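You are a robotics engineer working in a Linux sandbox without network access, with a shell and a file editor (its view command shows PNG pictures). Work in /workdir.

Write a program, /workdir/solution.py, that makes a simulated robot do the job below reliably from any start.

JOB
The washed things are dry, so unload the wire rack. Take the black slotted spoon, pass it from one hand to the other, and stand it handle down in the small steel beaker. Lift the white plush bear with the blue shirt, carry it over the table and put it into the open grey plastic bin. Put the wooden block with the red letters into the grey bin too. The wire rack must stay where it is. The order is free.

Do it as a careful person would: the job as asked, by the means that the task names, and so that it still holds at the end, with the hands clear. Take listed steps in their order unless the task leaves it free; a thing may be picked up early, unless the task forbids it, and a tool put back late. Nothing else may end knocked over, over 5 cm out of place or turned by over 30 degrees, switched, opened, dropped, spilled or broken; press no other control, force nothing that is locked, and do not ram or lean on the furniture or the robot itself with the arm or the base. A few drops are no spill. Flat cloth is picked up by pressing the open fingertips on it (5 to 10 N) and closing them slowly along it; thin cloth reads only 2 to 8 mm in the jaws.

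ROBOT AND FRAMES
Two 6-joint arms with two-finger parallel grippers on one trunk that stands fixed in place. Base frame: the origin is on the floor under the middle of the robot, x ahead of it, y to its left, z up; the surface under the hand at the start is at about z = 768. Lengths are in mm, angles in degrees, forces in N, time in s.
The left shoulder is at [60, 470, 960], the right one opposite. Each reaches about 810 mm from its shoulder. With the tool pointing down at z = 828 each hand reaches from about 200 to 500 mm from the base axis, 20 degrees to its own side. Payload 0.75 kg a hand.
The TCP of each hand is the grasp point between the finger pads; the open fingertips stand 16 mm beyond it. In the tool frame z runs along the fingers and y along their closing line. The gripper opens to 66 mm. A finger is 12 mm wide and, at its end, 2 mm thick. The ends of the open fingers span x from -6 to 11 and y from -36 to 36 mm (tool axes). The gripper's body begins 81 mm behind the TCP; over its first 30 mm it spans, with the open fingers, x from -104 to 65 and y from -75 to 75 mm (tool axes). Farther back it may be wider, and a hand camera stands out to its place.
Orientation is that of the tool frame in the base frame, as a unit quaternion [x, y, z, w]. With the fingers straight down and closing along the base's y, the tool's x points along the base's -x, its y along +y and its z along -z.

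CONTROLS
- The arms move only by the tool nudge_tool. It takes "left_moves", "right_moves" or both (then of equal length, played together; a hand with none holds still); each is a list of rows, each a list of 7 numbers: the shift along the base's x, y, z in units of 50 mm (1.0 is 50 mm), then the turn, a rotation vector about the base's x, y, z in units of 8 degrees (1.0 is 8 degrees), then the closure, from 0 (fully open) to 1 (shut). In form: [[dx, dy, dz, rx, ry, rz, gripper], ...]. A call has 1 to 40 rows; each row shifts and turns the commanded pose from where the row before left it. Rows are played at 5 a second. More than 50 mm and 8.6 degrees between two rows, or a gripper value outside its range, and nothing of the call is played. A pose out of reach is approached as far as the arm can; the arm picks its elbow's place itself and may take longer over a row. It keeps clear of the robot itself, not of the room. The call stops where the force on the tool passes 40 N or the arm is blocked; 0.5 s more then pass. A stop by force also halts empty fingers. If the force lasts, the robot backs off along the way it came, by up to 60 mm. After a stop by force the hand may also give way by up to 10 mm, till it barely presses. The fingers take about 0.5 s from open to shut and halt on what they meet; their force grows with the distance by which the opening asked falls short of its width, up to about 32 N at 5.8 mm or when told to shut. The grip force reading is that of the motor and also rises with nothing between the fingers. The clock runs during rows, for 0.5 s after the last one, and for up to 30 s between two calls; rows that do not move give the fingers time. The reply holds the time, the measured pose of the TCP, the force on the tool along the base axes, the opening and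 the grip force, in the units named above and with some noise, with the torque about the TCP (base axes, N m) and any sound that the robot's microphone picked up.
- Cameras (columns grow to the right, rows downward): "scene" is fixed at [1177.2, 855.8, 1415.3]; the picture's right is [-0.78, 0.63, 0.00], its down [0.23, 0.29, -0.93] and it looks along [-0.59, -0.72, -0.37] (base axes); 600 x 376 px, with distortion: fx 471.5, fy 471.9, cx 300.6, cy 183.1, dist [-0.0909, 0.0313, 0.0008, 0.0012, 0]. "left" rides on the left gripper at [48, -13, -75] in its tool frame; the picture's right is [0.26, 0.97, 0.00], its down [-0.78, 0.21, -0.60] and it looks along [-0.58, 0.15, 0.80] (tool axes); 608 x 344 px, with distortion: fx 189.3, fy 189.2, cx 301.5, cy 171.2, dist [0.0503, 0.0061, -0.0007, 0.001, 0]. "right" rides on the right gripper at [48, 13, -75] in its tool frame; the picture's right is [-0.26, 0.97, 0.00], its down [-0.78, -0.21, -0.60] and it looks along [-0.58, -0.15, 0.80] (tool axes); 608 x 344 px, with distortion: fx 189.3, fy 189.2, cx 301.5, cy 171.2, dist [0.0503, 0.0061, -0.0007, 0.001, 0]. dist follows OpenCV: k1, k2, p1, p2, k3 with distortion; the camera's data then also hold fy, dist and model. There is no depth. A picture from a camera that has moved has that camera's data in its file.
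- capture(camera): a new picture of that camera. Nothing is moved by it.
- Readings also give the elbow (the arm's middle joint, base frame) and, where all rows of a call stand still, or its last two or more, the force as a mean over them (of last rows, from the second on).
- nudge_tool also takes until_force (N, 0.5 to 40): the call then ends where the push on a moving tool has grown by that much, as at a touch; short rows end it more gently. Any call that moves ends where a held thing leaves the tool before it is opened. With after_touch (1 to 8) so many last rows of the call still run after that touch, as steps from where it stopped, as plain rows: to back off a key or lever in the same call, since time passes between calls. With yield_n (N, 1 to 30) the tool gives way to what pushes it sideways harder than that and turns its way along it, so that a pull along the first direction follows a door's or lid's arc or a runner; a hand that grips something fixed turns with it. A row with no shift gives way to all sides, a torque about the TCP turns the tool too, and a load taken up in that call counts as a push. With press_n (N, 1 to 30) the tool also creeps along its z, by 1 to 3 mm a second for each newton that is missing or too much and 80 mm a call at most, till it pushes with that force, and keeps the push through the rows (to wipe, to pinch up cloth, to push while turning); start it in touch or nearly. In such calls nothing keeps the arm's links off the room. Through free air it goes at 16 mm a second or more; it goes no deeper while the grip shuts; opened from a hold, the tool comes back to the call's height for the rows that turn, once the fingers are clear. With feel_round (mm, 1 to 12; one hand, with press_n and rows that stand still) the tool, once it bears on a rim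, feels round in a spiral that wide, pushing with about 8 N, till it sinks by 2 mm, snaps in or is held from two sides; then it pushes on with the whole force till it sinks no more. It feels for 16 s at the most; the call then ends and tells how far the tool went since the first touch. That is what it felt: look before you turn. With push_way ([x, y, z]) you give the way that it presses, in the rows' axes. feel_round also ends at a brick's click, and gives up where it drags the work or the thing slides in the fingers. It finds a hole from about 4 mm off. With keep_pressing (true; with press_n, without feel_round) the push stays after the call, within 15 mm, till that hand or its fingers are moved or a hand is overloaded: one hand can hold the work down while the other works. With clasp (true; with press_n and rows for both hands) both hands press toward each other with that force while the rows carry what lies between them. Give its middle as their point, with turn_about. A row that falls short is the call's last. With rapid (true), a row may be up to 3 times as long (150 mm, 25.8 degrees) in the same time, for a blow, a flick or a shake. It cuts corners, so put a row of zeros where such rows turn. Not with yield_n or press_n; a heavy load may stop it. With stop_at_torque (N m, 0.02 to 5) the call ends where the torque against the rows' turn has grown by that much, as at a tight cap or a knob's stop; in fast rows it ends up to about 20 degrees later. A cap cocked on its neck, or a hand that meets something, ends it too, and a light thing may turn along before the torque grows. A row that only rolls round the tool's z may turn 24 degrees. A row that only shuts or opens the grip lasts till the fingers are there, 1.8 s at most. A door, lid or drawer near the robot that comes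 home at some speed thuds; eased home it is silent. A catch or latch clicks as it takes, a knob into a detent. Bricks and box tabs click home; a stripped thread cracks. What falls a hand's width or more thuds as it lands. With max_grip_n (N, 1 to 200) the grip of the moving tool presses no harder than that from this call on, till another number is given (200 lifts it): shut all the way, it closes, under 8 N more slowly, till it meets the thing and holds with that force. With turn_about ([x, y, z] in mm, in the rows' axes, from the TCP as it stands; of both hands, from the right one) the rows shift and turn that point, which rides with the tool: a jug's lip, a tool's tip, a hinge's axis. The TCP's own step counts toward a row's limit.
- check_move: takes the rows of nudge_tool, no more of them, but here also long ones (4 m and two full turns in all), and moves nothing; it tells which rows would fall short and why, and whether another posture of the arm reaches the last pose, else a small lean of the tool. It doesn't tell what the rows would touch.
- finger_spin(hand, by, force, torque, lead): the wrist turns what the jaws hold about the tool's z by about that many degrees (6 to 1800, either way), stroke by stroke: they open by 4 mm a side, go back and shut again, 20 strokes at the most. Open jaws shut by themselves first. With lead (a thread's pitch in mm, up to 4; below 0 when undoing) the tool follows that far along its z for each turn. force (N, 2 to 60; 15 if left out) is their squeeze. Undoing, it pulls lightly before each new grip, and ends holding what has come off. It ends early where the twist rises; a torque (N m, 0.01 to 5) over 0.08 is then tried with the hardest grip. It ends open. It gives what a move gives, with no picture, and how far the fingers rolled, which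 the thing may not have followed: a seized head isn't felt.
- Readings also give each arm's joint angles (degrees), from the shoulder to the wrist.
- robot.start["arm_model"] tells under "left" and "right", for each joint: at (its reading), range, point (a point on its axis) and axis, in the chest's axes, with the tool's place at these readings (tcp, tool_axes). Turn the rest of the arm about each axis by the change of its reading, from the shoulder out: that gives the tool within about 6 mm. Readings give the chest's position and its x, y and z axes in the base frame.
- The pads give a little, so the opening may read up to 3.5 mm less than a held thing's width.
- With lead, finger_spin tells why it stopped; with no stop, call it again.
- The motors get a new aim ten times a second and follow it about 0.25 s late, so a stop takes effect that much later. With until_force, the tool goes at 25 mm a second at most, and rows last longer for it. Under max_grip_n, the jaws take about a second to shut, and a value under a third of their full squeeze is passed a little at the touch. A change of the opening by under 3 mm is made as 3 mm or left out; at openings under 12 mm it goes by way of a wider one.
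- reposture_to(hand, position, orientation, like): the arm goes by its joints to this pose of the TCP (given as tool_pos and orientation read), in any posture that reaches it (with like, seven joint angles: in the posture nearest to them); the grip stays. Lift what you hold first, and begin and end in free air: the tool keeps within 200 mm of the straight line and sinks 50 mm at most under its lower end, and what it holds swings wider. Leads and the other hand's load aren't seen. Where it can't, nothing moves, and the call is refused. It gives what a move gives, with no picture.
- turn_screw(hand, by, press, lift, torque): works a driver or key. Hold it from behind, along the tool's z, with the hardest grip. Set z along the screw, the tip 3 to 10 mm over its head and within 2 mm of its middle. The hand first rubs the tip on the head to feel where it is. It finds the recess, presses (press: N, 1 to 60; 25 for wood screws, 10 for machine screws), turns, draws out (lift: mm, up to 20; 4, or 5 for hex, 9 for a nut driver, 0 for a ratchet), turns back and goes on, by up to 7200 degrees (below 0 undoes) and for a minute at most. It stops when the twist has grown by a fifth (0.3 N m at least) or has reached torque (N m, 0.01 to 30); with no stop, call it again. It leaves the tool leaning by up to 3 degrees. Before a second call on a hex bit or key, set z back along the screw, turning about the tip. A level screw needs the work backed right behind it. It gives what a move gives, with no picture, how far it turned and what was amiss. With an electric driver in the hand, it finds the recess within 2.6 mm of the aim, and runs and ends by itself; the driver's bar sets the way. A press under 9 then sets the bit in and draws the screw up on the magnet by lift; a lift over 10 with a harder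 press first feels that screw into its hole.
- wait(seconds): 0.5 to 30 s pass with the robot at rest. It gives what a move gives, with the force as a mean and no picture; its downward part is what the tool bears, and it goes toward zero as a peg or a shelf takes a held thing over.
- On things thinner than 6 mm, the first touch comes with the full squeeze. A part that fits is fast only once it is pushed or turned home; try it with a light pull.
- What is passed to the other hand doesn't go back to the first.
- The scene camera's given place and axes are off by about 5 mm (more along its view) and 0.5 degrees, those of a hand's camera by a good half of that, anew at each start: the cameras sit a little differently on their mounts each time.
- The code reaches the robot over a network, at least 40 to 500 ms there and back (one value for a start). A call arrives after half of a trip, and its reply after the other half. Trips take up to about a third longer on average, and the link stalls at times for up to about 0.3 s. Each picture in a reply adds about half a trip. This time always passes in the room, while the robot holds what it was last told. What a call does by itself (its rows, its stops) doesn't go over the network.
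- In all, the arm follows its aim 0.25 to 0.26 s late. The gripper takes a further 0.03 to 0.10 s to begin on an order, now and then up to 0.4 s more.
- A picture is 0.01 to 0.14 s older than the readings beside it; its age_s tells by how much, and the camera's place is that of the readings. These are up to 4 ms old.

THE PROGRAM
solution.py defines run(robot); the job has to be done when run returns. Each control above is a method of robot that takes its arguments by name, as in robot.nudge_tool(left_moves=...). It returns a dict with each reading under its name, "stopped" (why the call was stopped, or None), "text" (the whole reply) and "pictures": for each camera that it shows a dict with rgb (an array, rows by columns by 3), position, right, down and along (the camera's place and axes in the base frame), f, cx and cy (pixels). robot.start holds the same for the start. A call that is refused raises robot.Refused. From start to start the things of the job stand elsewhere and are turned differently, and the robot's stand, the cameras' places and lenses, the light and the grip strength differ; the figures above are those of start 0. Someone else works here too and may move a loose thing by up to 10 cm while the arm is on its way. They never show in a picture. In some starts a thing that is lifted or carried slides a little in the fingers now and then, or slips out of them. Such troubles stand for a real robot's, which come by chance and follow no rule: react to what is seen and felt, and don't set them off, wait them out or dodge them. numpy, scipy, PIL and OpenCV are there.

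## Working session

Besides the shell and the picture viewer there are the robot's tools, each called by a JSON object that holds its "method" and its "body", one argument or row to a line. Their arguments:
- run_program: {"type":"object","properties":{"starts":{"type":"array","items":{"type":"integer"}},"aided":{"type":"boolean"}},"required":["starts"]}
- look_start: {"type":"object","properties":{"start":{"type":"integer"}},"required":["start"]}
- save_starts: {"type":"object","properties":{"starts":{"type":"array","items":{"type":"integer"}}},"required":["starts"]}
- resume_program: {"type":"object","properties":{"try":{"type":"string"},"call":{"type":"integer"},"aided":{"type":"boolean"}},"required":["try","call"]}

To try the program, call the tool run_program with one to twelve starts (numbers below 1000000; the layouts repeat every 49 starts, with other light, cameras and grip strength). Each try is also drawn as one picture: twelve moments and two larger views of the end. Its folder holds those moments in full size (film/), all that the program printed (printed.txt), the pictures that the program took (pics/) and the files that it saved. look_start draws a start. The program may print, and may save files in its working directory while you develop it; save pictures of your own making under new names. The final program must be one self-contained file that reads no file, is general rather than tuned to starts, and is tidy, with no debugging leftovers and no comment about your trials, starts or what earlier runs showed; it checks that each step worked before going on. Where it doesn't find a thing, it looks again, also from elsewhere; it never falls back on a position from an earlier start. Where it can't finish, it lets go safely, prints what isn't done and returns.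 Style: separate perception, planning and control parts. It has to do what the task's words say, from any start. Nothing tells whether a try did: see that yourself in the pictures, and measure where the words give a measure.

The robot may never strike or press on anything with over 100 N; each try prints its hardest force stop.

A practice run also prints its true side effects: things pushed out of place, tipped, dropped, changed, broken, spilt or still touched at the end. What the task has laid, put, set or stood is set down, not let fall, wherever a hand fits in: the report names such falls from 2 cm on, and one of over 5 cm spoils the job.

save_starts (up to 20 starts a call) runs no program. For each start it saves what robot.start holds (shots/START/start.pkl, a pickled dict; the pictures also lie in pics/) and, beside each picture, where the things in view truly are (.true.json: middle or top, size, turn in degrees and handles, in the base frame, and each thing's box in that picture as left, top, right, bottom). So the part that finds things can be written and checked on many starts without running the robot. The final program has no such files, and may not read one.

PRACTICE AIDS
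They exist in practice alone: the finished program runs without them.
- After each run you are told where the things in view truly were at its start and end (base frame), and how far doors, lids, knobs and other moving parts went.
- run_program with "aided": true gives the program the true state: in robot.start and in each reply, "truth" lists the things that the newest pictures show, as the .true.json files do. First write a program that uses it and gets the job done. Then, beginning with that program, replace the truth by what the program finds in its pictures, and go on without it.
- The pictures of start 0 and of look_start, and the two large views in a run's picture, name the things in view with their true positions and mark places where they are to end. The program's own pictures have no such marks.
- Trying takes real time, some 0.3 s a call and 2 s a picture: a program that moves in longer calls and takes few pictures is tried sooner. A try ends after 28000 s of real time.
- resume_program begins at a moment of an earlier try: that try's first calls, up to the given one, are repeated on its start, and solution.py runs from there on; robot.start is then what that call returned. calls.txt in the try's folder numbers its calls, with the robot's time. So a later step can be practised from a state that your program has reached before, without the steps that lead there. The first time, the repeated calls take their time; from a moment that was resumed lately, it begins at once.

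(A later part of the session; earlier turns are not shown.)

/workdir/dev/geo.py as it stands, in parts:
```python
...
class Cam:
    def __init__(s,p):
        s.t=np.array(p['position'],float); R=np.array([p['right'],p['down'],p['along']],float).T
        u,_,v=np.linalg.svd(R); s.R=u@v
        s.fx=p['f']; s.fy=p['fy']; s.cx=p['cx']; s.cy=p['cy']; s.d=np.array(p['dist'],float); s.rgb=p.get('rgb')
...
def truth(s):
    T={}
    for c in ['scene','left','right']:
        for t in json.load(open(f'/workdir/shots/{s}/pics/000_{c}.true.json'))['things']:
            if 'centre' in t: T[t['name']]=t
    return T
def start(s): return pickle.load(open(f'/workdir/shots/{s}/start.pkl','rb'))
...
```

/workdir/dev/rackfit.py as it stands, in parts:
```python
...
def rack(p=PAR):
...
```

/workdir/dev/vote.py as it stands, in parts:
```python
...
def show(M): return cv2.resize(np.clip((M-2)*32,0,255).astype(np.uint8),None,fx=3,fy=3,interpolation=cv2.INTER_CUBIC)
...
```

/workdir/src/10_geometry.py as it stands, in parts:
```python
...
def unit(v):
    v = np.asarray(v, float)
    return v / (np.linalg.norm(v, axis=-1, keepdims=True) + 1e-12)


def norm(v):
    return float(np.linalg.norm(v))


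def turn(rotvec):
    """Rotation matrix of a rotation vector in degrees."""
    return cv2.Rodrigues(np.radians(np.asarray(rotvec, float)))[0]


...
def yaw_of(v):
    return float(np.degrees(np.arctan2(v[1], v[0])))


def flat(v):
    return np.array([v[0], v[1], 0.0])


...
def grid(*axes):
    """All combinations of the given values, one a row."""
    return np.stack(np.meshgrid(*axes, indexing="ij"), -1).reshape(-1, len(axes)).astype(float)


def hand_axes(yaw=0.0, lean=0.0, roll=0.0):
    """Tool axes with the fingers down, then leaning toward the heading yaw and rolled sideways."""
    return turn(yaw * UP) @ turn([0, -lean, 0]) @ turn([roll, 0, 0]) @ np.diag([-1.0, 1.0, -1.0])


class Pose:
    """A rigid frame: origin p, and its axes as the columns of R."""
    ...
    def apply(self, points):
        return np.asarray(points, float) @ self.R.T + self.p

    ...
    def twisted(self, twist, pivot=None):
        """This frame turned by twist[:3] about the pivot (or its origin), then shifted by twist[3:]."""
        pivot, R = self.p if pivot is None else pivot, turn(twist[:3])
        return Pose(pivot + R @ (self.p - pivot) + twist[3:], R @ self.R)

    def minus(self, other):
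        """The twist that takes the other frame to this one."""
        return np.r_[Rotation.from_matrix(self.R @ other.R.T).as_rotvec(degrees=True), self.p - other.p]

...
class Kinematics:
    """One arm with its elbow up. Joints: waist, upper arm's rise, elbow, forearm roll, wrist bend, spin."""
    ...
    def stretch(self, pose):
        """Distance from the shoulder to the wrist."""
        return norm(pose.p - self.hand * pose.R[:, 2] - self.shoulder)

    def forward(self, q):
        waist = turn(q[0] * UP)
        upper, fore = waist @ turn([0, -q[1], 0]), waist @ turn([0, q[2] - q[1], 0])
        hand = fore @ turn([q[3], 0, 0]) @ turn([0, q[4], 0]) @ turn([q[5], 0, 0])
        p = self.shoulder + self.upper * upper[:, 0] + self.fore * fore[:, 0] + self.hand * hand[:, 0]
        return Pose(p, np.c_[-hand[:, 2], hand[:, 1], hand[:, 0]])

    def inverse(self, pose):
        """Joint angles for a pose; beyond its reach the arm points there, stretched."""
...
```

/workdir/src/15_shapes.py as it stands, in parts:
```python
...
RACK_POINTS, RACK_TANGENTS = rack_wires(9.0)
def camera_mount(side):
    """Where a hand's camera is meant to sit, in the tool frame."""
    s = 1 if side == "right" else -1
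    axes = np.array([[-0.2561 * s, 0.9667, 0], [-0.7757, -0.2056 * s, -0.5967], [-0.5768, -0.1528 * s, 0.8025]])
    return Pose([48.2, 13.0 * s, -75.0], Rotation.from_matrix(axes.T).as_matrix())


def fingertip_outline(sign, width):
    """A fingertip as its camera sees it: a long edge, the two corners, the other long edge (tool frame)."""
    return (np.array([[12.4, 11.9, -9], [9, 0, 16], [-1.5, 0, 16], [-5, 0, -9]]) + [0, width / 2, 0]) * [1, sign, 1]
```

```bash
cd /workdir; python3 - <<'E'
s=open('src/15_shapes.py').read()
s=s.replace("""    return (np.array([[12.4, 11.9, -9], [9, 0, 16], [-1.5, 0, 16], [-5, 0, -9]]) + [0, width / 2, 0]) * [1, sign, 1]""",
"""    points = np.array([[14, 11.5, -9], [9, 0, 16], [-1.5, 0, 16], [-10.7, 2.6, -9]])
    return (points + [0, width / 2, 0]) * [1, sign, 1]


def finger_corners(sign, width):
    return (np.array([[9, 0, 16], [-1.5, 0, 16], [25, 0, -60], [-32, 0, -60], [25, 50, -60], [-32, 50, -60]]) + [0, width / 2, 0]) * [1, sign, 1]""")
open('src/15_shapes.py','w').write(s)
E
cat > src/20_view.py <<'E'


# ---------------------------------------------------------------- perception: pictures

def sample(image, uv):
    """Bilinear lookup at pixel places; zero outside the image."""
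    uv = np.asarray(uv, np.float32)
    count = uv.size // 2
    padded = np.full((-(-count // 1024) * 1024 + 1024, 2), -9, np.float32)
    padded[:count] = np.clip(uv.reshape(-1, 2), -9, 9999)
    values = cv2.remap(image, padded.reshape(-1, 1024, 2), None, cv2.INTER_LINEAR)
    return values.reshape(-1, *image.shape[2:])[:count].reshape(uv.shape[:-1] + image.shape[2:])


def blur(image, sigma):
    return cv2.GaussianBlur(np.asarray(image, np.float32), (0, 0), sigma)


def disc(size):
    return cv2.getStructuringElement(cv2.MORPH_ELLIPSE, (size, size))


def ridges(image, sigma):
    """Scaled second derivatives, from which ridge_strength reads bright lines of any direction."""
    smooth = blur(image, sigma)
    parts = [cv2.Sobel(smooth, cv2.CV_32F, *order) for order in ((2, 0), (1, 1), (0, 2))]
    return np.stack(parts, -1) * np.float32(-sigma ** 2 / 4)


def ridge_strength(ridge, normal):
    nx, ny = normal[..., 0], normal[..., 1]
    return ridge[..., 0] * nx * nx + 2 * ridge[..., 1] * nx * ny + ridge[..., 2] * ny * ny


class View:
    """A picture with its camera's pose, and with the pixels marked that the hands hide."""

    def __init__(self, picture, pose=None):
        self.rgb = np.asarray(picture["rgb"], np.uint8)
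        self.focal = np.array([picture["f"], picture.get("fy", picture["f"])], float)
        self.centre = np.array([picture["cx"], picture["cy"]], float)
        self.dist = np.array(picture.get("dist", np.zeros(5)), float)
        axes = np.array([picture[key] for key in ("right", "down", "along")], float).T
        self.pose = pose or Pose(picture["position"], Rotation.from_matrix(axes).as_matrix())
        self.clear = np.ones(self.rgb.shape[:2], np.float32)

    def project(self, points, pose=None):
        """Pixel places of points; those beside or behind the camera land far outside the picture."""
        local = (pose or self.pose).local(points)
        depth = np.maximum(local[..., 2], np.hypot(local[..., 0], local[..., 1]) / 3 + 1e-6)
        x, y = local[..., 0] / depth, local[..., 1] / depth
        k1, k2, p1, p2, k3 = self.dist
        r2 = x * x + y * y
        radial = 1 + r2 * (k1 + r2 * (k2 + r2 * k3))
        bent = np.stack([x * radial + 2 * p1 * x * y + p2 * (r2 + 2 * x * x),
                         y * radial + p1 * (r2 + 2 * y * y) + 2 * p2 * x * y], -1)
        return bent * self.focal + self.centre

    def ray(self, uv):
        plain = (np.asarray(uv, float) - self.centre) / self.focal
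        plain = cv2.undistortPoints(plain.reshape(-1, 1, 2), np.eye(3), self.dist).reshape(-1, 2)
        return unit(np.c_[plain, np.ones(len(plain))] @ self.pose.R.T).reshape(np.shape(uv)[:-1] + (3,))

    def on_level(self, uv, z):
        """Where the pixels' rays reach the height z."""
        ray = self.ray(uv)
        return self.pose.p + ray * (z - self.pose.p[2]) / np.minimum(ray[..., 2:], -1e-3)

    def hide(self, corners, margin):
        """Mark a convex body as hiding what lies behind it."""
        share = np.linspace(0, 1, 9)[:, None, None, None]
        points = (corners[:, None] * share + corners[None] * (1 - share)).reshape(-1, 3)
        points = points[self.pose.local(points)[:, 2] > 5]
        if len(points) > 2:
            hull = cv2.convexHull(np.clip(self.project(points), -3000, 3000).astype(np.int32))
            cv2.fillConvexPoly(self.clear, hull, 0)
            cv2.polylines(self.clear, [hull], True, 0, 2 * margin + 1)

    def sees(self, points):
        return sample(self.clear, self.project(points)) > 0.99

    @cached_property
    def log_rgb(self):
        return np.log(blur(self.rgb, 0.7) + 12)

    @cached_property
    def wiry(self):
        """How much greyer than its surroundings a thin thing is."""
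        grey = self.log_rgb[..., 2] - self.log_rgb[..., 0]
        return np.minimum(cv2.morphologyEx(grey, cv2.MORPH_TOPHAT, disc(13)), 0.5)


# ---------------------------------------------------------------- perception: the rack as a landmark

class RackFit:
    """A camera's pose, found by laying the rack's wires over its picture."""

    def __init__(self, view, rack, pivot, spread, search):
        self.view, self.pivot, self.prior = view, pivot, np.diag(np.asarray(spread, float) ** -2)
        self.points, self.tangents = rack.apply(RACK_POINTS), RACK_TANGENTS @ rack.R.T
        self.ridges = {sigma: ridges(view.wiry, sigma) for sigma in (1.5, 2.5)}
        guesses = [np.zeros(6)] + (self.rough_turns() if search else [])
        self.score, self.seen, twist, information = max(map(self.refine, guesses), key=lambda fit: fit[0])
        self.pose = view.pose.twisted(twist, pivot)
        lever = np.eye(6)
        lever[3:, :3] = np.radians(np.cross(np.eye(3), self.pose.p - pivot)).T
        self.covariance = lever @ np.linalg.inv(information) @ lever.T
        self.good = self.score > max(35, 0.3 * self.seen)

    def place(self, twist, points):
        return self.view.project(points, self.view.pose.twisted(twist, self.pivot))

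    def wires(self, twist):
        """Which points are in view, their pixels, and the normals of the wires there."""
        uv = self.place(twist, self.points)
        along = unit(self.place(twist, self.points + self.tangents) - uv)
        seen = np.flatnonzero(sample(self.view.clear, uv) > 0.99)
        return seen, uv[seen], along[seen, ::-1] * [-1, 1]

    def rough_turns(self):
        seen, uv, normal = (part[::2] for part in self.wires(np.zeros(6)))
        slopes = np.stack([self.place(step, self.points[seen]) - uv for step in np.eye(6)[:3]])
        turns = grid(*[np.arange(-11, 11.1)] * 3)
        ridge = sample(ridges(self.view.wiry, 3.0) * self.view.clear[..., None], uv + np.tensordot(turns, slopes, 1))
        score = np.clip(ridge_strength(ridge, normal), 0, 0.05).sum(1)
        return [np.r_[best, 0, 0, 0] for best in peaks(turns, score, apart=2.5, count=4)]

    def refine(self, twist):
        for span, sigma in ((8, 2.5), (6, 2.5), (5, 1.5), (4, 1.5), (3, 1.5), (2.5, 1.5), (2.5, 1.5)):
            seen, uv, normal = self.wires(twist)
            offsets = np.arange(-span, span + 0.01, 0.25)
            strength = ridge_strength(sample(self.ridges[sigma], uv[:, None] + offsets[:, None] * normal[:, None]),
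                                      normal[:, None])
            best = (strength * np.exp(-0.5 * (offsets / span) ** 2)).argmax(1)
            peak = strength[np.arange(len(seen)), best]
            weight = np.minimum(peak / 0.06, 1) * (peak > 0.015) * (abs(offsets[best]) < span)
            target, points = uv + offsets[best, None] * normal, self.points[seen]
            for _ in range(2):
                miss, *moved = (((self.place(twist + step, points) - target) * normal).sum(1)
                                for step in np.r_[np.zeros((1, 6)), 0.1 * np.eye(6)])
                slope = (np.array(moved) - miss) / 0.1
                trust = weight / (1 + (4 * miss / span) ** 2)
                information = (slope * trust) @ slope.T + self.prior
                twist = twist - np.linalg.solve(information, slope @ (trust * miss) + self.prior @ twist)
        return (weight * np.exp(-miss ** 2 / 2)).sum(), len(seen), twist, information


def peaks(places, scores, apart, count):
    """The best-scoring places that differ by more than apart in some coordinate."""
    found = []
    for index in np.argsort(-scores)[:2000]:
        if all((abs(places[index] - other) > apart).any() for other in found):
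            found.append(places[index])
            if len(found) == count:
                break
    return found


def rack_candidates(view):
    """Likely poses of the rack, from a search over the table in front of the robot."""
    cell, low, size, border = 3.0, np.array([-100.0, -750.0]), (370, 500), 75
    places = low + cell * np.moveaxis(np.indices(size), 0, -1)
    levels = {}
    for height in (5, 108):
        uv = view.project(np.dstack([places, np.full(size, TABLE + height)]))
        levels[height] = ridges(sample(view.wiry * view.clear, uv).T, 1.8).transpose(1, 0, 2)
    level = abs(RACK_TANGENTS[:, 2]) < 0.1
    poses, scores = [], []
    for yaw in np.arange(-90, 90, 3.0):
        R, total, strengths = turn(yaw * UP), 0, {}
        for point, tangent in zip(RACK_POINTS[level][::2], RACK_TANGENTS[level][::2]):
            kind = (5 if point[2] < 50 else 108, abs(tangent[0]) > 0.5)
            if kind not in strengths:
                strengths[kind] = np.clip(ridge_strength(levels[kind[0]], R[:, int(kind[1])]), 0, 0.05)
            i, j = border + np.round((R @ point)[:2] / cell).astype(int)
            total = total + strengths[kind][i:i + size[0] - 2 * border, j:j + size[1] - 2 * border]
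        i, j = np.unravel_index(total.argmax(), total.shape)
        poses.append([*places[i + border, j + border], yaw])
        scores.append(total.max())
    best = peaks(np.array(poses), np.array(scores), apart=np.array([15, 15, 8]), count=3)
    return [Pose([x, y, TABLE], turn(yaw * UP)) for x, y, yaw in best]


def fingertip_corners(view, outline):
    """The two corners of a dark fingertip that is expected near this outline, or None."""
    expected = view.project(outline)
    inside, edges = expected.mean(0), []
    for a, b, count in zip(expected[:-1], expected[1:], (20, 6, 20)):
        normal = unit(b - a)[::-1] * [-1, 1]
        share = (np.arange(count)[:, None] + 1.5) / (count + 2)
        edges.append((a + share * (b - a), normal * np.sign(normal @ (a - inside))))
    red = blur(view.rgb[..., 0], 0.6)
    capped, shifts = np.minimum(red, 130), grid(*[np.arange(-16, 17)] * 2)[:, None]
    contrast = sum((sample(capped, uv + shifts + 2 * n) - sample(capped, uv + shifts - 2 * n)).sum(1) for uv, n in edges)
    lines = []
    for uv, normal in edges:
        across = uv[:, None] + shifts[contrast.argmax()] + np.arange(-4, 4.01, 0.1)[:, None] * normal
        rise = sample(red, across + 0.7 * normal) - sample(red, across - 0.7 * normal)
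        sharp = rise.max(1) > 15
        if sharp.mean() < 0.7:
            return None
        found = across[np.arange(len(uv)), rise.argmax(1)][sharp].astype(np.float32)
        dx, dy, x, y = cv2.fitLine(found, cv2.DIST_HUBER, 0.3, 0.01, 0.01).ravel()
        lines.append(np.cross([x, y, 1], [dx, dy, 0]))
    corners = np.cross(lines[:2], lines[1:])
    corners = corners[:, :2] / (corners[:, 2:] + 1e-12)
    return corners if norm(np.diff(corners - expected[1:3], axis=0)) < 3 else None


class Calibration:
    """A Kalman filter for how the hands and their cameras truly lie, given the readings."""

    BASE = [0.3, 0.3, 1.5, 12, 12, 3]
    JOINTS, SAG, FOOT, MOUNT = [1.5, 1.5, 1.5, 3, 3, 3], [0.7], [0.4] * 3 + [2.5] * 3, [0.35] * 3 + [3] * 3
    PLAY = np.diag([0.25] * 3 + [1.0] * 3) ** 2

    def __init__(self, arms):
        self.arms = arms
        spread = np.array(self.BASE + 2 * (self.JOINTS + self.SAG + self.FOOT + self.MOUNT))
        self.state, self.covariance = np.zeros(len(spread)), np.diag(spread ** 2)

    def parts(self, side, state=None):
        """The transform of the arm's foot, its joint offsets, its sag, and its camera's mount."""
        state = self.state if state is None else state
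        joints, sag, foot, mount = np.split(state[6:].reshape(2, -1)[SIDES.index(side)], [6, 7, 13])
        foot = Pose().twisted(foot, self.arms[side].shoulder).twisted(state[:6], np.array([400, 0, TABLE]))
        return foot, joints, sag[0], camera_mount(side).twisted(mount)

    def offsets(self, side, pose, joints, sag):
        return joints + sag * (norm(flat(pose.p - self.arms[side].shoulder)) / 250 - 2) * np.eye(6)[1]

    def true(self, side, read, state=None):
        arm, (foot, joints, sag, _) = self.arms[side], self.parts(side, state)
        return foot @ arm.forward(arm.inverse(read) + self.offsets(side, read, joints, sag))

    def reading(self, side, true):
        """The reading at which the hand truly has this pose."""
        arm, (foot, joints, sag, _) = self.arms[side], self.parts(side)
        pose = foot.inv() @ true
        return arm.forward(arm.inverse(pose) - self.offsets(side, pose, joints, sag))

    def mount(self, side, state=None):
        return self.parts(side, state)[3]

    def camera(self, side, read, state=None):
        return self.true(side, read, state) @ self.mount(side, state)

    def slope(self, function, state):
        here = function(state)
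        return here, np.array([function(state + 0.05 * step) - here for step in np.eye(len(state))]).T / 0.05

    def doubt(self, side, read):
        """How many degrees the camera's axes may still be off."""
        expected = self.camera(side, read)
        _, slope = self.slope(lambda state: self.camera(side, read, state).minus(expected)[:3], self.state)
        return float(np.sqrt(np.trace(slope @ self.covariance @ slope.T)))

    def update(self, miss, noise):
        """Take in a measurement, given as a function of the state that should be zero; False if it is absurd."""
        state = self.state
        for _ in range(2):
            here, slope = self.slope(miss, state)
            surprise, spread = slope @ (state - self.state) - here, slope @ self.covariance @ slope.T + noise
            gain = self.covariance @ slope.T @ np.linalg.inv(spread)
            state = self.state + gain @ surprise
        if surprise @ np.linalg.solve(spread, surprise) > 60:
            return False
        self.state, self.covariance = state, self.covariance - gain @ slope @ self.covariance
        return True

    def learn_mount(self, side, view, width):
        """Learn the camera's mount from where the fingertips show."""
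        for sign in (-1, 1):
            outline = fingertip_outline(sign, width)
            corners = fingertip_corners(view, view.pose.apply(self.mount(side).local(outline)))
            if corners is not None:
                self.update(lambda state: (view.project(outline[1:3], self.mount(side, state)) - corners).ravel(),
                            0.8 ** 2 * np.eye(4))

    def learn_pose(self, side, read, view, rack):
        """Fit a hand's picture to the rack, correct the view's pose and learn from it."""
        rough = self.doubt(side, read) > 1.2
        spread = [5] * 3 + [15] * 3 if rough else [1] * 3 + [4] * 3
        fit = RackFit(view, rack, self.true(side, read).p, spread, search=rough)
        if fit.good and self.update(lambda state: self.camera(side, read, state).minus(fit.pose),
                                    fit.covariance + self.PLAY):
            view.pose = fit.pose
            return True
        return False
E
cat > dev/build.sh <<'E'
#!/bin/bash
# build.sh [extra files...] : joins src/*.py (and extras) into solution.py
cd /workdir; cat src/[0-9]*.py "$@" > solution.py; cat src/[0-9]*.py > dev/core.py
E
chmod +x dev/build.sh; dev/build.sh; cat > dev/t_rack.py <<'E'
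import sys,time; sys.path.insert(0,'/workdir/dev')
from core import *
import geo
np.set_printoptions(precision=1,suppress=True,linewidth=200)
for s in range(60):
    st=geo.start(s); tr=np.array(geo.truth(s)['wire rack']['centre']); t=time.time()
    v=View(st['pictures']['scene']); c=rack_candidates(v); t1=time.time()-t
    fits=[RackFit(v,r,r.p,[.7,.7,2,10,10,10],False) for r in c]; k=int(np.argmax([f.score for f in fits])); rack=c[k]
    line='%2d %d %s yaw %.0f %s t%.1f'%(s,k,(rack.p-tr)[:2],yaw_of(rack.R[:,0]),['%d/%d'%(f.score,f.seen) for f in fits],t1)
    cal=Calibration({h:Kinematics(st,h) for h in SIDES})
    for h in SIDES:
        read=Pose(st[h+'_tool_pos'],Rotation.from_quat(st[h+'_orientation']).as_matrix())
        v=View(st['pictures'][h],cal.camera(h,read)); cal.learn_mount(h,v,st[h+'_width']); v.pose=cal.camera(h,read)
        for sg in(-1,1): v.hide(cal.true(h,read).apply(finger_corners(sg,66)),5)
        ok=cal.learn_pose(h,read,v,rack)
        line+=' | %s %s m%s e%s'%(h[0],ok,cal.mount(h).minus(camera_mount(h))[3:],cal.true(h,read).minus(read)[:3])
    print(line,'t%.1f'%(time.time()-t))
E
python3 dev/t_rack.py
```

```text
 0 0 [-23. -23.] yaw -3 ['193/520', '123/520', '133/520'] t0.5 | r True m[ 1.5 -0.4 -0.1] e[ 0.2  2.1 -3. ] | l True m[-0.6 -0.7  1.3] e[ 2.2 -3.1  1.2] t1.0
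 1 0 [-15.  19.] yaw 0 ['172/520', '101/520', '139/520'] t0.5 | r True m[-1.7 -0.5  0.7] e[-3.7 -4.6  4.5] | l True m[-2.4 -0.3  1.4] e[0.2 2.1 0.8] t0.9
 2 0 [ 3. -8.] yaw -3 ['199/520', '143/520', '143/520'] t0.5 | r True m[-0.4  2.3  1.3] e[ 1.5  0.9 -2.3] | l True m[-2.9  2.1  1.2] e[-0.9 -0.1 -4.4] t0.9
 3 0 [-12. -11.] yaw 0 ['245/520', '134/520', '134/520'] t0.5 | r True m[ 2.3 -0.2  1. ] e[-2.   1.7  0.7] | l True m[-1.2 -1.2 -1.3] e[ 0.9 -2.5  3.5] t0.9
 4 0 [  3. -14.] yaw 0 ['274/520', '162/520', '161/520'] t0.5 | r True m[1.2 1.  1. ] e[-3.3 -2.  -0.8] | l True m[ 1.1 -0.8  0.3] e[-1.5 -1.5 -3.1] t0.9
 5 0 [ -6. -17.] yaw -3 ['230/520', '141/520', '132/520'] t0.5 | r True m[1.9 0.1 1.4] e[ 1.5  2.2 -1.6] | l True m[-2.5 -2.   0.3] e[-3.8  0.4  2. ] t0.9
 6 0 [-15.   1.] yaw 0 ['254/520', '143/520', '142/520'] t0.5 | r True m[-0.7 -0.3 -1.2] e[-0.7 -1.9 -0.5] | l True m[ 1.6  1.9 -5.7] e[ 0.4 -2.5  1.6] t0.9
 7 0 [-11.  -1.] yaw -3 ['228/520', '136/520', '134/520'] t0.5 | r True m[-0.2  3.6  0.9] e[-0.7  1.8 -2.7] | l True m[-1.1  0.3  3.5] e[ 2.8 -2.1 -4.5] t0.9
 8 0 [-9.  4.] yaw -3 ['193/520', '139/520', '131/520'] t0.5 | r True m[-2.4 -2.9  2.7] e[ 0.3 -1.8 -2.1] | l True m[-0.6 -1.4 -1.9] e[ 0.9 -4.7 -3.1] t1.0
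 9 0 [0. 2.] yaw 0 ['212/520', '147/520', '169/520'] t0.5 | r True m[1.  0.9 0.6] e[ 0.1  0.7 -0.8] | l True m[ 0.1 -1.2 -1.9] e[0.7 1.4 1.5] t0.9
10 0 [ 0. -5.] yaw 0 ['265/520', '177/520', '178/520'] t0.5 | r True m[-1.4  3.3  0.1] e[-1.8 -0.7  0.3] | l True m[ 3.8 -0.1 -4.2] e[-0.1  1.2  1.5] t1.0
11 0 [  7. -12.] yaw -3 ['222/520', '136/520', '153/520'] t0.5 | r True m[ 0.8 -0.2  1.2] e[-0.9  0.3  0.8] | l True m[-4.7  0.1  5.4] e[-2.2  1.  -1.7] t0.9
12 0 [-9.  1.] yaw 0 ['206/520', '130/520', '134/520'] t0.5 | r True m[-2.1  0.6 -1.5] e[-2.   0.5  0.1] | l True m[1.1 0.8 1. ] e[-2.6  3.6  2.5] t1.0
13 0 [ 0. 19.] yaw 0 ['266/520', '166/520', '170/520'] t0.5 | r True m[ 0.3 -0.2 -0.3] e[ 3.1 -0.3 -2.7] | l True m[-1.3  1.5 -0.8] e[-1.5  0.5  0.9] t0.9
14 0 [0. 3.] yaw 0 ['218/520', '156/520', '156/520'] t0.5 | r True m[-3.7  0.1  1.2] e[ 1.1 -0.2 -0.2] | l True m[ 2.8  0.1 -2.6] e[ 0.9 -0.3  1.7] t0.9
15 0 [-15. -11.] yaw 0 ['187/520', '129/520', '129/520'] t0.5 | r True m[ 2.6  0.  -1.6] e[ 2.1  1.1 -3.7] | l True m[ 3.4  0.9 -1.3] e[-0.9 -1.7 -1.3] t0.9
16 0 [-11.  -8.] yaw 0 ['247/520', '155/520', '150/520'] t0.5 | r True m[-3.   1.2  5.7] e[ 3.4  1.8 -2.1] | l True m[-0.8 -0.6 -1.2] e[-0.5 -2.   4.8] t0.9
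17 0 [ 6. 10.] yaw 0 ['252/520', '147/520', '144/520'] t0.5 | r True m[ 3.5 -0.8 -4. ] e[-1.1 -1.9  6.3] | l True m[0.1 1.5 0.8] e[0.6 0.1 0.5] t0.9
18 0 [-12.   1.] yaw 0 ['266/520', '145/520', '153/520'] t0.5 | r True m[ 0.4  0.  -0.4] e[0.4 0.3 5.3] | l True m[-2.6  2.8  1.8] e[0.7 2.3 4. ] t0.9
19 0 [10. -1.] yaw 0 ['214/520', '138/520', '149/520'] t0.5 | r True m[0.  1.4 0.5] e[-3.9 -3.4  2.4] | l True m[-0.5  2.2 -1.5] e[-2.6 -0.7  3.6] t0.9
20 0 [6. 0.] yaw 0 ['257/520', '136/520', '139/520'] t0.5 | r True m[-0.4  0.4  0.2] e[-0. -1.  1.] | l True m[-0.8  1.1 -2.5] e[-3.3  0.2  0. ] t0.9
21 0 [-6. -1.] yaw -3 ['197/520', '97/520', '112/520'] t0.6 | r True m[ 1.  -2.7 -2.5] e[ 0.5 -5.1 -1.6] | l True m[1.5 2.1 1.5] e[ 1.9 -2.1 -3.3] t1.0
22 0 [-6. -5.] yaw 0 ['254/520', '141/520', '147/520'] t0.6 | r True m[-0.4 -0.   1.4] e[-0.3 -1.9 -3.3] | l True m[-2.5  0.2  4. ] e[-2.1  5.8  3.6] t1.0
23 0 [ 3. -4.] yaw 0 ['240/520', '141/520', '145/520'] t0.6 | r True m[-7.2 -3.2  4.8] e[ 3.6 -1.4  3.2] | l True m[0.2 1.2 2.8] e[ 1.5 -1.6 -5.5] t0.9
24 0 [-9. 13.] yaw -3 ['251/520', '153/520', '164/520'] t0.6 | r True m[-1.5  1.9 -0.2] e[ 5.3 -0.3 -3.8] | l True m[ 0.6 -0.3 -1.2] e[-3.3 -0.7 -3.4] t0.9
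25 0 [-6.  4.] yaw 0 ['208/520', '127/520', '128/520'] t0.5 | r True m[ 3.4 -1.4 -0.2] e[0.6 1.7 3. ] | l True m[-2.2  1.8  1.6] e[-1.1 -1.5  0.1] t0.9
26 0 [-12. -16.] yaw 0 ['265/520', '159/520', '162/520'] t0.6 | r True m[ 3.  -0.2 -4.5] e[0.9 3.4 3.8] | l True m[ 1.  -4.2 -1.9] e[ 1.8 -1.2  1.3] t1.0
27 0 [-21.   1.] yaw -3 ['184/520', '135/520', '130/520'] t0.6 | r True m[ 1.6 -1.1 -1.3] e[-1.3 -2.  -4.6] | l True m[-0.9  1.  -2.3] e[ 3.  -1.2 -2. ] t1.0
28 0 [-3. -6.] yaw 0 ['257/520', '163/520', '162/520'] t0.6 | r True m[-0.3 -0.2 -1.3] e[-1.3  0.1 -1.2] | l True m[ 1.5  0.4 -6.6] e[ 0.3  0.3 -1.5] t1.0
29 0 [-29.  -8.] yaw -3 ['203/520', '144/520', '143/520'] t0.6 | r True m[ 0.8 -1.7 -0.8] e[ 3.2 -0.6 -0.9] | l True m[-1.5 -0.8  1.9] e[-1.8  2.3 -3. ] t1.0
30 0 [7. 3.] yaw -3 ['275/520', '158/520', '154/520'] t0.6 | r True m[ 2.1  0.6 -2.9] e[ 0.6 -0.4 -0. ] | l True m[ 5.7 -3.6 -4. ] e[-0.8  1.1 -0.2] t1.1
31 0 [21. 29.] yaw -3 ['258/520', '145/520', '125/520'] t0.6 | r True m[-0.9  1.6  0.6] e[ 1.6  2.2 -2.8] | l True m[-3.   2.4  3.5] e[ 3.6 -1.7 -5. ] t1.0
32 0 [  7. -10.] yaw 0 ['216/520', '140/520', '140/520'] t0.6 | r True m[-1.2 -0.3 -0.2] e[1.9 1.3 0.6] | l True m[-2.4  1.1 -0.3] e[ 0.6 -3.4  3.7] t1.0
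33 0 [ 9. 11.] yaw 0 ['267/520', '159/520', '159/520'] t0.6 | r True m[ 1.  -0.9 -0.5] e[ 0.6 -1.2  3.4] | l True m[-0.4  0.7 -1.5] e[1.6 0.3 1.3] t1.0
34 0 [3. 4.] yaw 0 ['253/520', '155/520', '156/520'] t0.6 | r True m[ 2.  -0.1  0.2] e[-2.7 -1.2  0.9] | l True m[2.8 0.4 0.2] e[-1.9  0.3  4.2] t1.1
35 0 [-8. -5.] yaw 0 ['128/520', '101/520', '82/520'] t0.6 | r True m[ 1.9 -0.6 -1.8] e[ 0.8  1.2 -0.4] | l True m[ 1.3  1.  -4.1] e[-0.7 -0.5  3.8] t1.0
36 0 [ 6. -8.] yaw 0 ['254/520', '157/520', '157/520'] t0.5 | r True m[ 2.7 -0.1  0. ] e[ 0.9  0.  -2.2] | l True m[1.2 1.1 1. ] e[ 1.2 -3.6 -1.8] t1.0
37 0 [ -6. -11.] yaw -3 ['200/520', '152/520', '115/520'] t0.6 | r True m[2.5 0.  1. ] e[ 2.6  0.9 -0.4] | l True m[-2.   2.7 -2.8] e[-2.3 -1.5  0.4] t1.1
38 0 [  0. -15.] yaw 0 ['163/520', '107/520', '93/520'] t0.6 | r True m[ 0.4 -1.1 -1.1] e[-1.  -0.1 -1.1] | l True m[-2.7  1.1 -0.3] e[ 0.8 -1.8  5. ] t1.0
39 0 [-6. 27.] yaw 0 ['222/520', '161/520', '127/520'] t0.6 | r True m[-3.1 -1.   3.5] e[2.1 1.4 2.6] | l True m[ 0.5  1.6 -3.2] e[0.6 2.3 0.9] t1.0
40 0 [-2.  7.] yaw 0 ['247/520', '137/520', '136/520'] t0.6 | r True m[ 1.1 -1.4 -0.7] e[-0.3  1.5 -0.3] | l True m[1.  2.1 1.3] e[3.2 0.7 4.3] t0.9
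41 0 [15. 34.] yaw 0 ['265/520', '147/520', '151/520'] t0.5 | r True m[-3.3 -0.   3.8] e[ 1.4  0.8 -1.4] | l True m[ 1.9 -0.3 -1.5] e[-0.1  1.3  6.9] t0.9
42 0 [6. 8.] yaw 0 ['227/520', '144/520', '146/520'] t0.6 | r True m[-1.2 -0.7 -2.1] e[-1.1 -1.4  1.7] | l True m[2.5 2.8 1.4] e[-1.6  2.  -1.6] t1.0
43 0 [ 9. 26.] yaw -3 ['199/520', '123/520', '141/520'] t0.5 | r True m[0.9 0.4 0.4] e[-1.1 -5.7 -2.6] | l True m[ 0.5  0.2 -0.1] e[-1.7  3.4 -1.4] t1.0
44 0 [-6. -4.] yaw -3 ['173/520', '97/520', '104/520'] t0.5 | r True m[ 3.7 -0.2 -6.7] e[-0.6 -1.3 -2.2] | l True m[ 1.1 -0.3 -2.5] e[ 2.7 -1.  -3. ] t0.9
45 0 [-3. 14.] yaw 0 ['212/520', '139/520', '139/520'] t0.5 | r True m[ 2.5 -1.4  0.2] e[-0.6 -3.4  1.5] | l True m[0.8 1.5 0.3] e[ 1.9 -3.1  1.2] t0.9
46 0 [-6.  6.] yaw -3 ['198/520', '143/520', '143/520'] t0.5 | r True m[ 1.3 -2.5 -1.9] e[ 0.8 -1.6 -4.5] | l True m[-1.7  1.  -0.7] e[ 0.4 -0.3 -3.4] t0.9
47 0 [-2. 33.] yaw 0 ['229/520', '182/520', '164/520'] t0.6 | r True m[-4.4 -2.6  5.5] e[ 4.  -0.1  3.1] | l True m[-0.2  3.9  3.1] e[-1.7  2.2  1.9] t1.0
48 0 [ 0. -7.] yaw 0 ['272/520', '170/520', '169/520'] t0.6 | r True m[-0.9  2.2  1.3] e[-0.8 -2.2 -0.4] | l True m[0.2 0.4 0.4] e[-1.8  0.8 -0.1] t0.9
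49 0 [ 13. -11.] yaw -3 ['285/520', '167/520', '162/520'] t0.5 | r True m[-1.3  0.   2.6] e[ 0.   1.9 -2.8] | l True m[-0.1 -2.6  2.1] e[ 1.5 -3.8  1.9] t1.0
50 0 [-12.  25.] yaw 0 ['201/520', '149/520', '121/520'] t0.5 | r True m[ 0.5  2.4 -1.2] e[-1.5 -4.5  3.7] | l True m[-1.4  5.4 -0.6] e[-0.1  1.9  1. ] t1.0
51 0 [6. 7.] yaw 0 ['263/520', '136/520', '140/520'] t0.6 | r True m[ 1.3 -0.9 -4.1] e[1.1 0.7 0.7] | l True m[ 0.4 -1.3  1.1] e[-0.3 -0.4 -1.6] t1.0
52 0 [-45. -14.] yaw 0 ['198/520', '116/520', '122/520'] t0.6 | r True m[-0.7  2.9  0.5] e[-2.3  1.8  0.8] | l True m[1.7 0.  0.3] e[ 0.6 -2.9  3.3] t1.0
53 0 [-24. -11.] yaw -3 ['246/520', '152/520', '148/520'] t0.6 | r True m[-1.1  1.6 -0.6] e[-2.6 -2.  -3.7] | l True m[-1.   1.6 -2.1] e[-1.5 -0.7 -5.7] t1.0
54 0 [ 3. -8.] yaw 0 ['247/520', '150/520', '151/520'] t0.5 | r True m[ 0.1 -0.8  0.1] e[2.3 1.3 1.4] | l True m[-3.2  3.7  4.5] e[-3.6  1.2  5. ] t1.0
55 0 [21. 28.] yaw -3 ['200/520', '145/520', '162/520'] t0.5 | r True m[-0.8 -1.7  2.3] e[14.8 -0.6 -1.6] | l True m[ 0.1  1.1 -0.6] e[ 0.7 -2.8 -0.7] t0.9
56 0 [-14.   2.] yaw 0 ['272/520', '174/520', '176/520'] t0.6 | r True m[-1.7 -0.3 -1.5] e[-1.1  2.   0.4] | l True m[ 6.  -0.5 -4.1] e[ 2.  -2.3 -0.9] t1.0
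57 0 [-15.  -5.] yaw 0 ['220/520', '144/520', '147/520'] t0.6 | r True m[ 0.6 -0.2  0.2] e[-0.5 -2.   0.3] | l True m[ 1.   1.2 -0.1] e[ 0.3 -4.8  0.1] t1.0
58 0 [-6. -7.] yaw 0 ['242/520', '153/520', '153/520'] t0.6 | r True m[-0.1 -0.2 -0.6] e[-0.1  1.7 -0.9] | l True m[-1.2  2.   0.1] e[1.3 1.8 1.8] t1.0
59 0 [15. 40.] yaw -3 ['180/520', '140/520', '138/520'] t0.6 | r True m[-1.2 -2.1 -2.6] e[ 0.1 -0.9 -1.9] | l True m[-0.5 -0.6  0.7] e[ 0.4  1.4 -1.8] t0.9
```

```bash
cd /workdir; python3 - <<'E'
s=open('src/20_view.py').read()
s=s.replace('''def fingertip_corners(''','''def find_rack(view):
    """The rack's pose and the pose that the view then has, or None."""
    fits = [(RackFit(view, rack, view.pose.p, [1.5] * 3 + [30] * 3, search=False), rack)
            for rack in rack_candidates(view)]
    fit, rack = max(fits, key=lambda pair: pair[0].score)
    if fit.score < 0.22 * fit.seen or fit.score < 60:
        return None
    # A camera's place and bearing are known better than where its rays meet the table.
    back = view.pose.minus(fit.pose) * [0, 0, 1, 1, 1, 0]
    return rack.twisted(back, fit.pose.p), fit.pose.twisted(back)


def fingertip_corners(''')
s=s.replace("self.good = self.score > max(35, 0.3 * self.seen)","self.good = self.score > (max(80, 0.42 * self.seen) if search else max(35, 0.3 * self.seen))")
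open('src/20_view.py','w').write(s)
s=open('dev/t_rack.py').read()
s=s.replace(s[s.index("    v=View(st['pictures']['scene'])"):s.index("    cal=")],"""    v=View(st['pictures']['scene']); rack,vp=find_rack(v)
    line='%2d %s yaw %.1f'%(s,(rack.p-tr)[:2],yaw_of(rack.R[:,0])); E.append(np.r_[(rack.p-tr)[:2],yaw_of(rack.R[:,0])])
""").replace("for s in range(60)","E=[]\nfor s in range(60)").replace("    print(line,","    if 'False' in line or s==55: print(line,")+"print(np.mean(E,0),np.std(E,0),np.abs(E).max(0))\n"
open('dev/t_rack.py','w').write(s)
E
cat > src/40_control.py <<'E'


# ---------------------------------------------------------------- control

FAST, SLOW = (32.0, 6.5), (10.0, 3.0)  # mm and degrees a row


class Blocked(Exception):
    """A move was stopped by a touch."""


class Hand:
    """One arm and its gripper, moved in true poses."""

    def __init__(self, body, side):
        self.body, self.side = body, side
        self.closure = OPEN
        self.note(body.robot.start)
        self.aim = self.read

    def note(self, reply):
        self.read = Pose(reply[self.side + "_tool_pos"], Rotation.from_quat(reply[self.side + "_orientation"]).as_matrix())
        self.width = reply[self.side + "_width"]
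        self.force = np.array(reply[self.side + "_wrist_force"])

    @property
    def pose(self):
        return self.body.calibration.true(self.side, self.read)

    def play(self, aims, pace, rest=1, **options):
        """Send the commanded pose through these aims; tells why it stopped early, or None."""
        rows, last = [], self.aim
        for aim in aims:
            twist = aim.minus(last)
            count = max(1, int(np.ceil(max(norm(twist[3:]) / pace[0], norm(twist[:3]) / pace[1]))))
            rows += [np.r_[twist[3:] / 50, twist[:3] / 8] / count] * count
            last = aim
        rows = [[*map(float, row), self.closure] for row in rows + [np.zeros(6)] * rest]
        self.aim, stopped = last, None
        while rows and not stopped:
            reply = self.body.robot.nudge_tool(**{self.side + "_moves": rows[:40]}, **options)
            self.body.note(reply)
            rows, stopped = rows[40:], reply["stopped"]
        lag = self.aim.minus(self.read)
        if stopped or norm(lag[3:]) > 28 or norm(lag[:3]) > 8:
            self.aim = self.read
        return stopped

    def go(self, *poses, pace=FAST):
        """Move through true poses, ending within the joints' lag of the last."""
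        return self.play([self.body.calibration.reading(self.side, pose) for pose in poses], pace)

    def creep(self, pose, pace=SLOW):
        """A short move that keeps up the lead which the command has over the joints."""
        return self.play([self.aim.twisted(self.body.calibration.reading(self.side, pose).minus(self.read))], pace)

    def settle(self, pose, within=1.5, tries=4):
        for _ in range(tries):
            miss = pose.minus(self.pose)
            if norm(miss[3:]) < within and norm(miss[:3]) < within:
                break
            self.creep(pose)

    def grip(self, closure, **options):
        self.closure = closure
        return self.play([], SLOW, rest=3, **options)


class Body:
    """The robot: both hands, the cameras, and the calibration that ties them to the rack."""

    def __init__(self, robot):
        self.robot, self.rack = robot, None
        self.arms = {side: Kinematics(robot.start, side) for side in SIDES}
        self.calibration = Calibration(self.arms)
        self.hands = {side: Hand(self, side) for side in SIDES}

    def note(self, reply):
        for hand in self.hands.values():
            hand.note(reply)

    def look(self, side, picture=None):
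        """A view from a hand's camera, with as true a pose as can be had."""
        hand, calibration = self.hands[side], self.calibration
        view = View(picture or self.robot.capture(camera=side)["pictures"][side], calibration.camera(side, hand.read))
        if hand.width > 60:
            calibration.learn_mount(side, view, hand.width)
            view.pose = calibration.camera(side, hand.read)
        for sign in (-1, 1):
            view.hide(hand.pose.apply(finger_corners(sign, hand.width)), 3)
        view.fitted = calibration.learn_pose(side, hand.read, view, self.rack)
        return view
E
cat > dev/logwrap.py <<'E'


# ---- development only: record the run
import pickle as _pickle, time as _time
np.set_printoptions(precision=1, suppress=True, linewidth=200)
VIEWS = []
class _Rec:
    def __init__(s, r):
        s._r = r; s.start = r.start; s.Refused = r.Refused; s.log = [('start', {}, dict(r.start))]
    def __getattr__(s, name):
        def call(**kw):
            rep = getattr(s._r, name)(**kw); s.log.append((name, kw, dict(rep)))
            if rep.get('stopped'): print('  [%d] stopped:' % (len(s.log) - 1), rep['stopped'])
            for l in rep.get('text', '').split('\n'):
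                if ':' in l and l.split(':')[0].split('_')[0].split()[0] not in ('t', 'left', 'right', 'chest') or (':' not in l and l not in ('taken', '')):
                    print('  [%d] text:' % (len(s.log) - 1), l)
            return rep
        return call
_look = Body.look
def _look2(self, side, *a, **k):
    v = _look(self, side, *a, **k)
    VIEWS.append(dict(n=len(self.robot.log) - 1, side=side, pose=(v.pose.p, v.pose.R), fitted=getattr(v, 'fitted', None), rack=(self.rack.p, self.rack.R) if self.rack is not None else None,
                      hands={h: (x.pose.p, x.pose.R, x.width) for h, x in self.hands.items()}, clear=np.packbits(v.clear > .5)))
    return v
Body.look = _look2
_run = run
def run(robot):
    rec = _Rec(robot)
    try: _run(rec)
    finally: _pickle.dump((rec.log, VIEWS), open('log.pkl', 'wb'))
E
cat > dev/ex2.py <<'E'

def lookpose(T,D,R,h,a=16):
    c=camera_mount(h).p; a=np.radians(a)
    ray=np.array([-np.sin(a),-0.07*np.sign(c[1]),np.cos(a)])
    return Pose(np.array(T)-R@(c+D*ray),R)
def run(robot):
    b=Body(robot); L,R=b.hands['left'],b.hands['right']
    b.rack,_=find_rack(View(robot.start['pictures']['scene'])); rk=b.rack
    for h in SIDES: print(h,b.look(h,robot.start['pictures'][h]).fitted)
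    def see(H,pose,settle=False):
        st=b.arms[H.side].stretch(pose); q=b.arms[H.side].inverse(pose)
        if st>597 or abs(q[5])>170 or q[4]<12: print('skip',st,q); return
        H.go(pose); e=H.pose.minus(pose)
        if settle: H.settle(pose)
        c0=b.calibration.camera(H.side,H.read); v=b.look(H.side)
        print(H.side,q,'err',e,H.pose.minus(pose),'fit',v.fitted,v.pose.minus(c0))
    see(L,lookpose(rk.apply([0,60,0]),320,hand_axes(-45,25),'left'))
    see(L,lookpose(rk.apply([0,60,0]),320,hand_axes(-90,30),'left'))
    see(L,lookpose(rk.apply([-60,60,0]),300,hand_axes(0,15),'left'))
    L.go(Pose([330,330,1050],hand_axes()))
    B=rk.apply([75,-40,30])
    for yaw,lean,roll,D in [(0,10,0,260),(45,10,0,230),(90,10,0,230),(135,0,0,230),(170,-10,0,230),(180,0,0,220),(180,10,0,210),(150,10,0,220),(90,-10,0,220),(20,-10,0,220),(-45,0,0,230),(-90,0,0,230),(-90,-15,0,220)]:
        p=lookpose(B,D,hand_axes(yaw,lean,roll),'right')
        if yaw==-45: R.go(Pose(p.p,hand_axes(20,0)))
        see(R,p,True)
    R.go(Pose([400,-200,1000],hand_axes(0)))
    # the left gripper, lying level over the free table, seen by the right camera
    R.go(Pose([330,-120,1050],hand_axes(45,10)))
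    for spin in (0,90,-90,45,-45,135):
        L.go(Pose([420,90,925],hand_axes(-70,75)@turn([0,0,spin])))
        print('L',b.arms['left'].inverse(L.read),b.arms['left'].stretch(L.read))
        G=L.pose.apply([0,0,-60])
        for yaw,lean,D in [(90,35,300),(50,30,300)]:
            see(R,lookpose(G,D,hand_axes(yaw,lean),'right',12))
        robot.capture(camera='scene')
        if spin==90: L.go(Pose([420,90,925],hand_axes(-70,75)))
E
dev/build.sh dev/ex2.py dev/logwrap.py; python3 dev/t_rack.py
```

```text
 4 [ -1.7 -11.2] yaw -1.1 | r False m[1.2 0.9 1. ] e[ 0. -0. -0.] | l True m[ 1.1 -0.8  0.4] e[-1.5 -1.5 -4.2] t0.9
23 [ 4.9 -9.1] yaw -0.9 | r False m[-7.2 -3.1  4.9] e[-0.  0.  0.] | l True m[0.2 1.1 2.8] e[ 1.3 -1.8 -6.4] t1.0
55 [-2.1  5.5] yaw -1.3 | r True m[-0.9 -1.   2.4] e[-1.8 -1.6 -1.4] | l True m[ 0.1  0.7 -0.6] e[-0.4 -2.9  0.7] t0.9
[-3.6  1.2 -1.3] [ 8.2 12.   0.6] [32.7 46.   3.6]
```

```bash
cd /workdir; python3 - <<'E'
s=open('dev/ex2.py').read()
s=s[:s.index("    # the left gripper")]+'''    R.go(Pose([330,-200,1050],hand_axes(45,10)))
    L.go(Pose([400,130,960],hand_axes(-45,0)))
    G=L.pose.apply([0,0,-50])
    see(R,lookpose(G,290,hand_axes(90,62),'right',10))
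    for yaw in (-75,-105,-135,-165,-195,None,-15,15,45,75,105):
        if yaw is None: L.go(Pose([400,130,960],hand_axes(-100,0)),Pose([400,130,960],hand_axes(-45,0))); continue
        L.go(Pose([400,130,960],hand_axes(yaw,0))); b.look('right')
    L.grip(SHUT); b.look('right'); b.look('left'); L.grip(0.5); b.look('left')
    print(L.width)
'''
open('dev/ex2.py','w').write(s)
E
dev/build.sh dev/ex2.py dev/logwrap.py
```

```text
(no output)
```

{"method": "run_program", "body": {
  "starts": [36]
}}

```text
start 36: the program ran to its end; ended at 113 s after 94 calls; force stops 1, the hardest at 40 N; side effects: none; picture: runs/006_start36/film.png
truly, at the start (base frame, mm): slotted spoon middle [291.0, -96.0, 779.0], turned -84.0 degrees; steel beaker top [495.0, 259.0, 771.0], turned 121.0 degrees; plush toy middle [476.0, -174.0, 802.0]; letter block middle [482.0, -35.0, 785.0], turned -90.0 degrees; wire rack middle [422.0, -115.0, 823.0], turned -91.0 degrees; steel beaker middle [495.0, 259.0, 818.0], turned 121.0 degrees
truly, at the end (base frame, mm): slotted spoon middle [291.0, -96.0, 779.0], turned -84.0 degrees; steel beaker top [495.0, 259.0, 771.0], turned 121.0 degrees; plush toy middle [476.0, -174.0, 802.0]; letter block middle [482.0, -35.0, 785.0], turned -90.0 degrees; steel beaker middle [495.0, 259.0, 818.0], turned 121.0 degrees; wire rack middle [422.0, -115.0, 823.0], turned -91.0 degrees; latch of network plug A middle [760.0, 292.0, 782.0], turned to -0.0 degrees (shut 0.0, open 4.0); network plug A middle [761.0, 293.0, 774.0], turned 110.0 degrees
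truly, parts that move: latch of network plug A turns from 0 (shut) to 4 (open) degrees: -0 at the start, -0 to -0 on the way, -0 at the end
e hardest at 40 N
  [44] text: stops so far: 1, the hardest at 40 N
  [45] text: stops so far: 1, the hardest at 40 N
  [46] text: stops so far: 1, the hardest at 40 N
  [47] text: stops so far: 1, the hardest at 40 N
right [ 38.7  31.8  29.9  -7.9  98.1 -52. ] err [-1.5 -0.2  0.7  0.5 -1.1  4.9] [ 0.   0.1  0.3 -0.3 -0.3  2.6] fit True [-0.1  0.1 -0.1 -0.6  0.1  0.6]
skip 604.2486655601089 [ 33.7  20.6   8.4   2.5 111.9  14.5]
  [49] text: stops so far: 1, the hardest at 40 N
  [50] text: stops so far: 1, the hardest at 40 N
  [51] text: stops so far: 1, the hardest at 40 N
  [52] text: stops so far: 1, the hardest at 40 N
right [36.3 39.8 42.1  0.  87.7 81.3] err [ -1.9   3.6   0.7   0.1   1.  -12.9] [ 0.1  0.2 -0.4  0.9 -0.4 -0.1] fit True [ 0.2 -0.2  0.  -0.5  0.   0.7]
  [54] text: stops so far: 1, the hardest at 40 N
  [55] text: stops so far: 1, the hardest at 40 N
  [56] text: stops so far: 1, the hardest at 40 N
  [57] text: stops so far: 1, the hardest at 40 N
  [58] text: stops so far: 1, the hardest at 40 N
right [ 35.8  36.6  36.4   0.   90.2 125.8] err [ 0.1  1.9  0.6 -1.2  0.9  5.9] [ 0.2 -0.5  0.1  0.   1.3  3.2] fit True [ 0.   0.1 -0.   0.7  0.8 -0.1]
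  [60] text: stops so far: 1, the hardest at 40 N
  [61] text: stops so far: 1, the hardest at 40 N
  [62] text: stops so far: 1, the hardest at 40 N
right [ 27.4  48.2  60.1  14.   71.6 113.7] err [ -0.7   3.5   0.5   0.    0.5 -10.1] [ 0.1 -0.2 -0.1 -0.3  0.5 -0.3] fit True [ 0.5  0.   0.4  0.  -1.5 -1.6]
  [64] text: stops so far: 1, the hardest at 40 N
  [65] text: stops so far: 1, the hardest at 40 N
  [66] text: stops so far: 1, the hardest at 40 N
  [67] text: stops so far: 1, the hardest at 40 N
right [ 36.2  68.4  76.6  61.3  54.4 -79.5] err [-1.9 -0.3 -0.8 -0.   0.7  4.3] [-1.9 -0.3 -0.8 -0.   0.7  4.3] fit False [ 0. -0. -0.  0.  0.  0.]
  [69] text: stops so far: 1, the hardest at 40 N
  [71] text: stops so far: 1, the hardest at 40 N
  [73] text: stops so far: 1, the hardest at 40 N
  [75] text: stops so far: 1, the hardest at 40 N
  [77] text: stops so far: 1, the hardest at 40 N
  [79] text: stops so far: 1, the hardest at 40 N
  [80] text: stops so far: 1, the hardest at 40 N
  [82] text: stops so far: 1, the hardest at 40 N
  [84] text: stops so far: 1, the hardest at 40 N
  [86] text: stops so far: 1, the hardest at 40 N
  [88] text: stops so far: 1, the hardest at 40 N
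  [90] text: stops so far: 1, the hardest at 40 N
  [93] text: stops so far: 1, the hardest at 40 N
33.0
```

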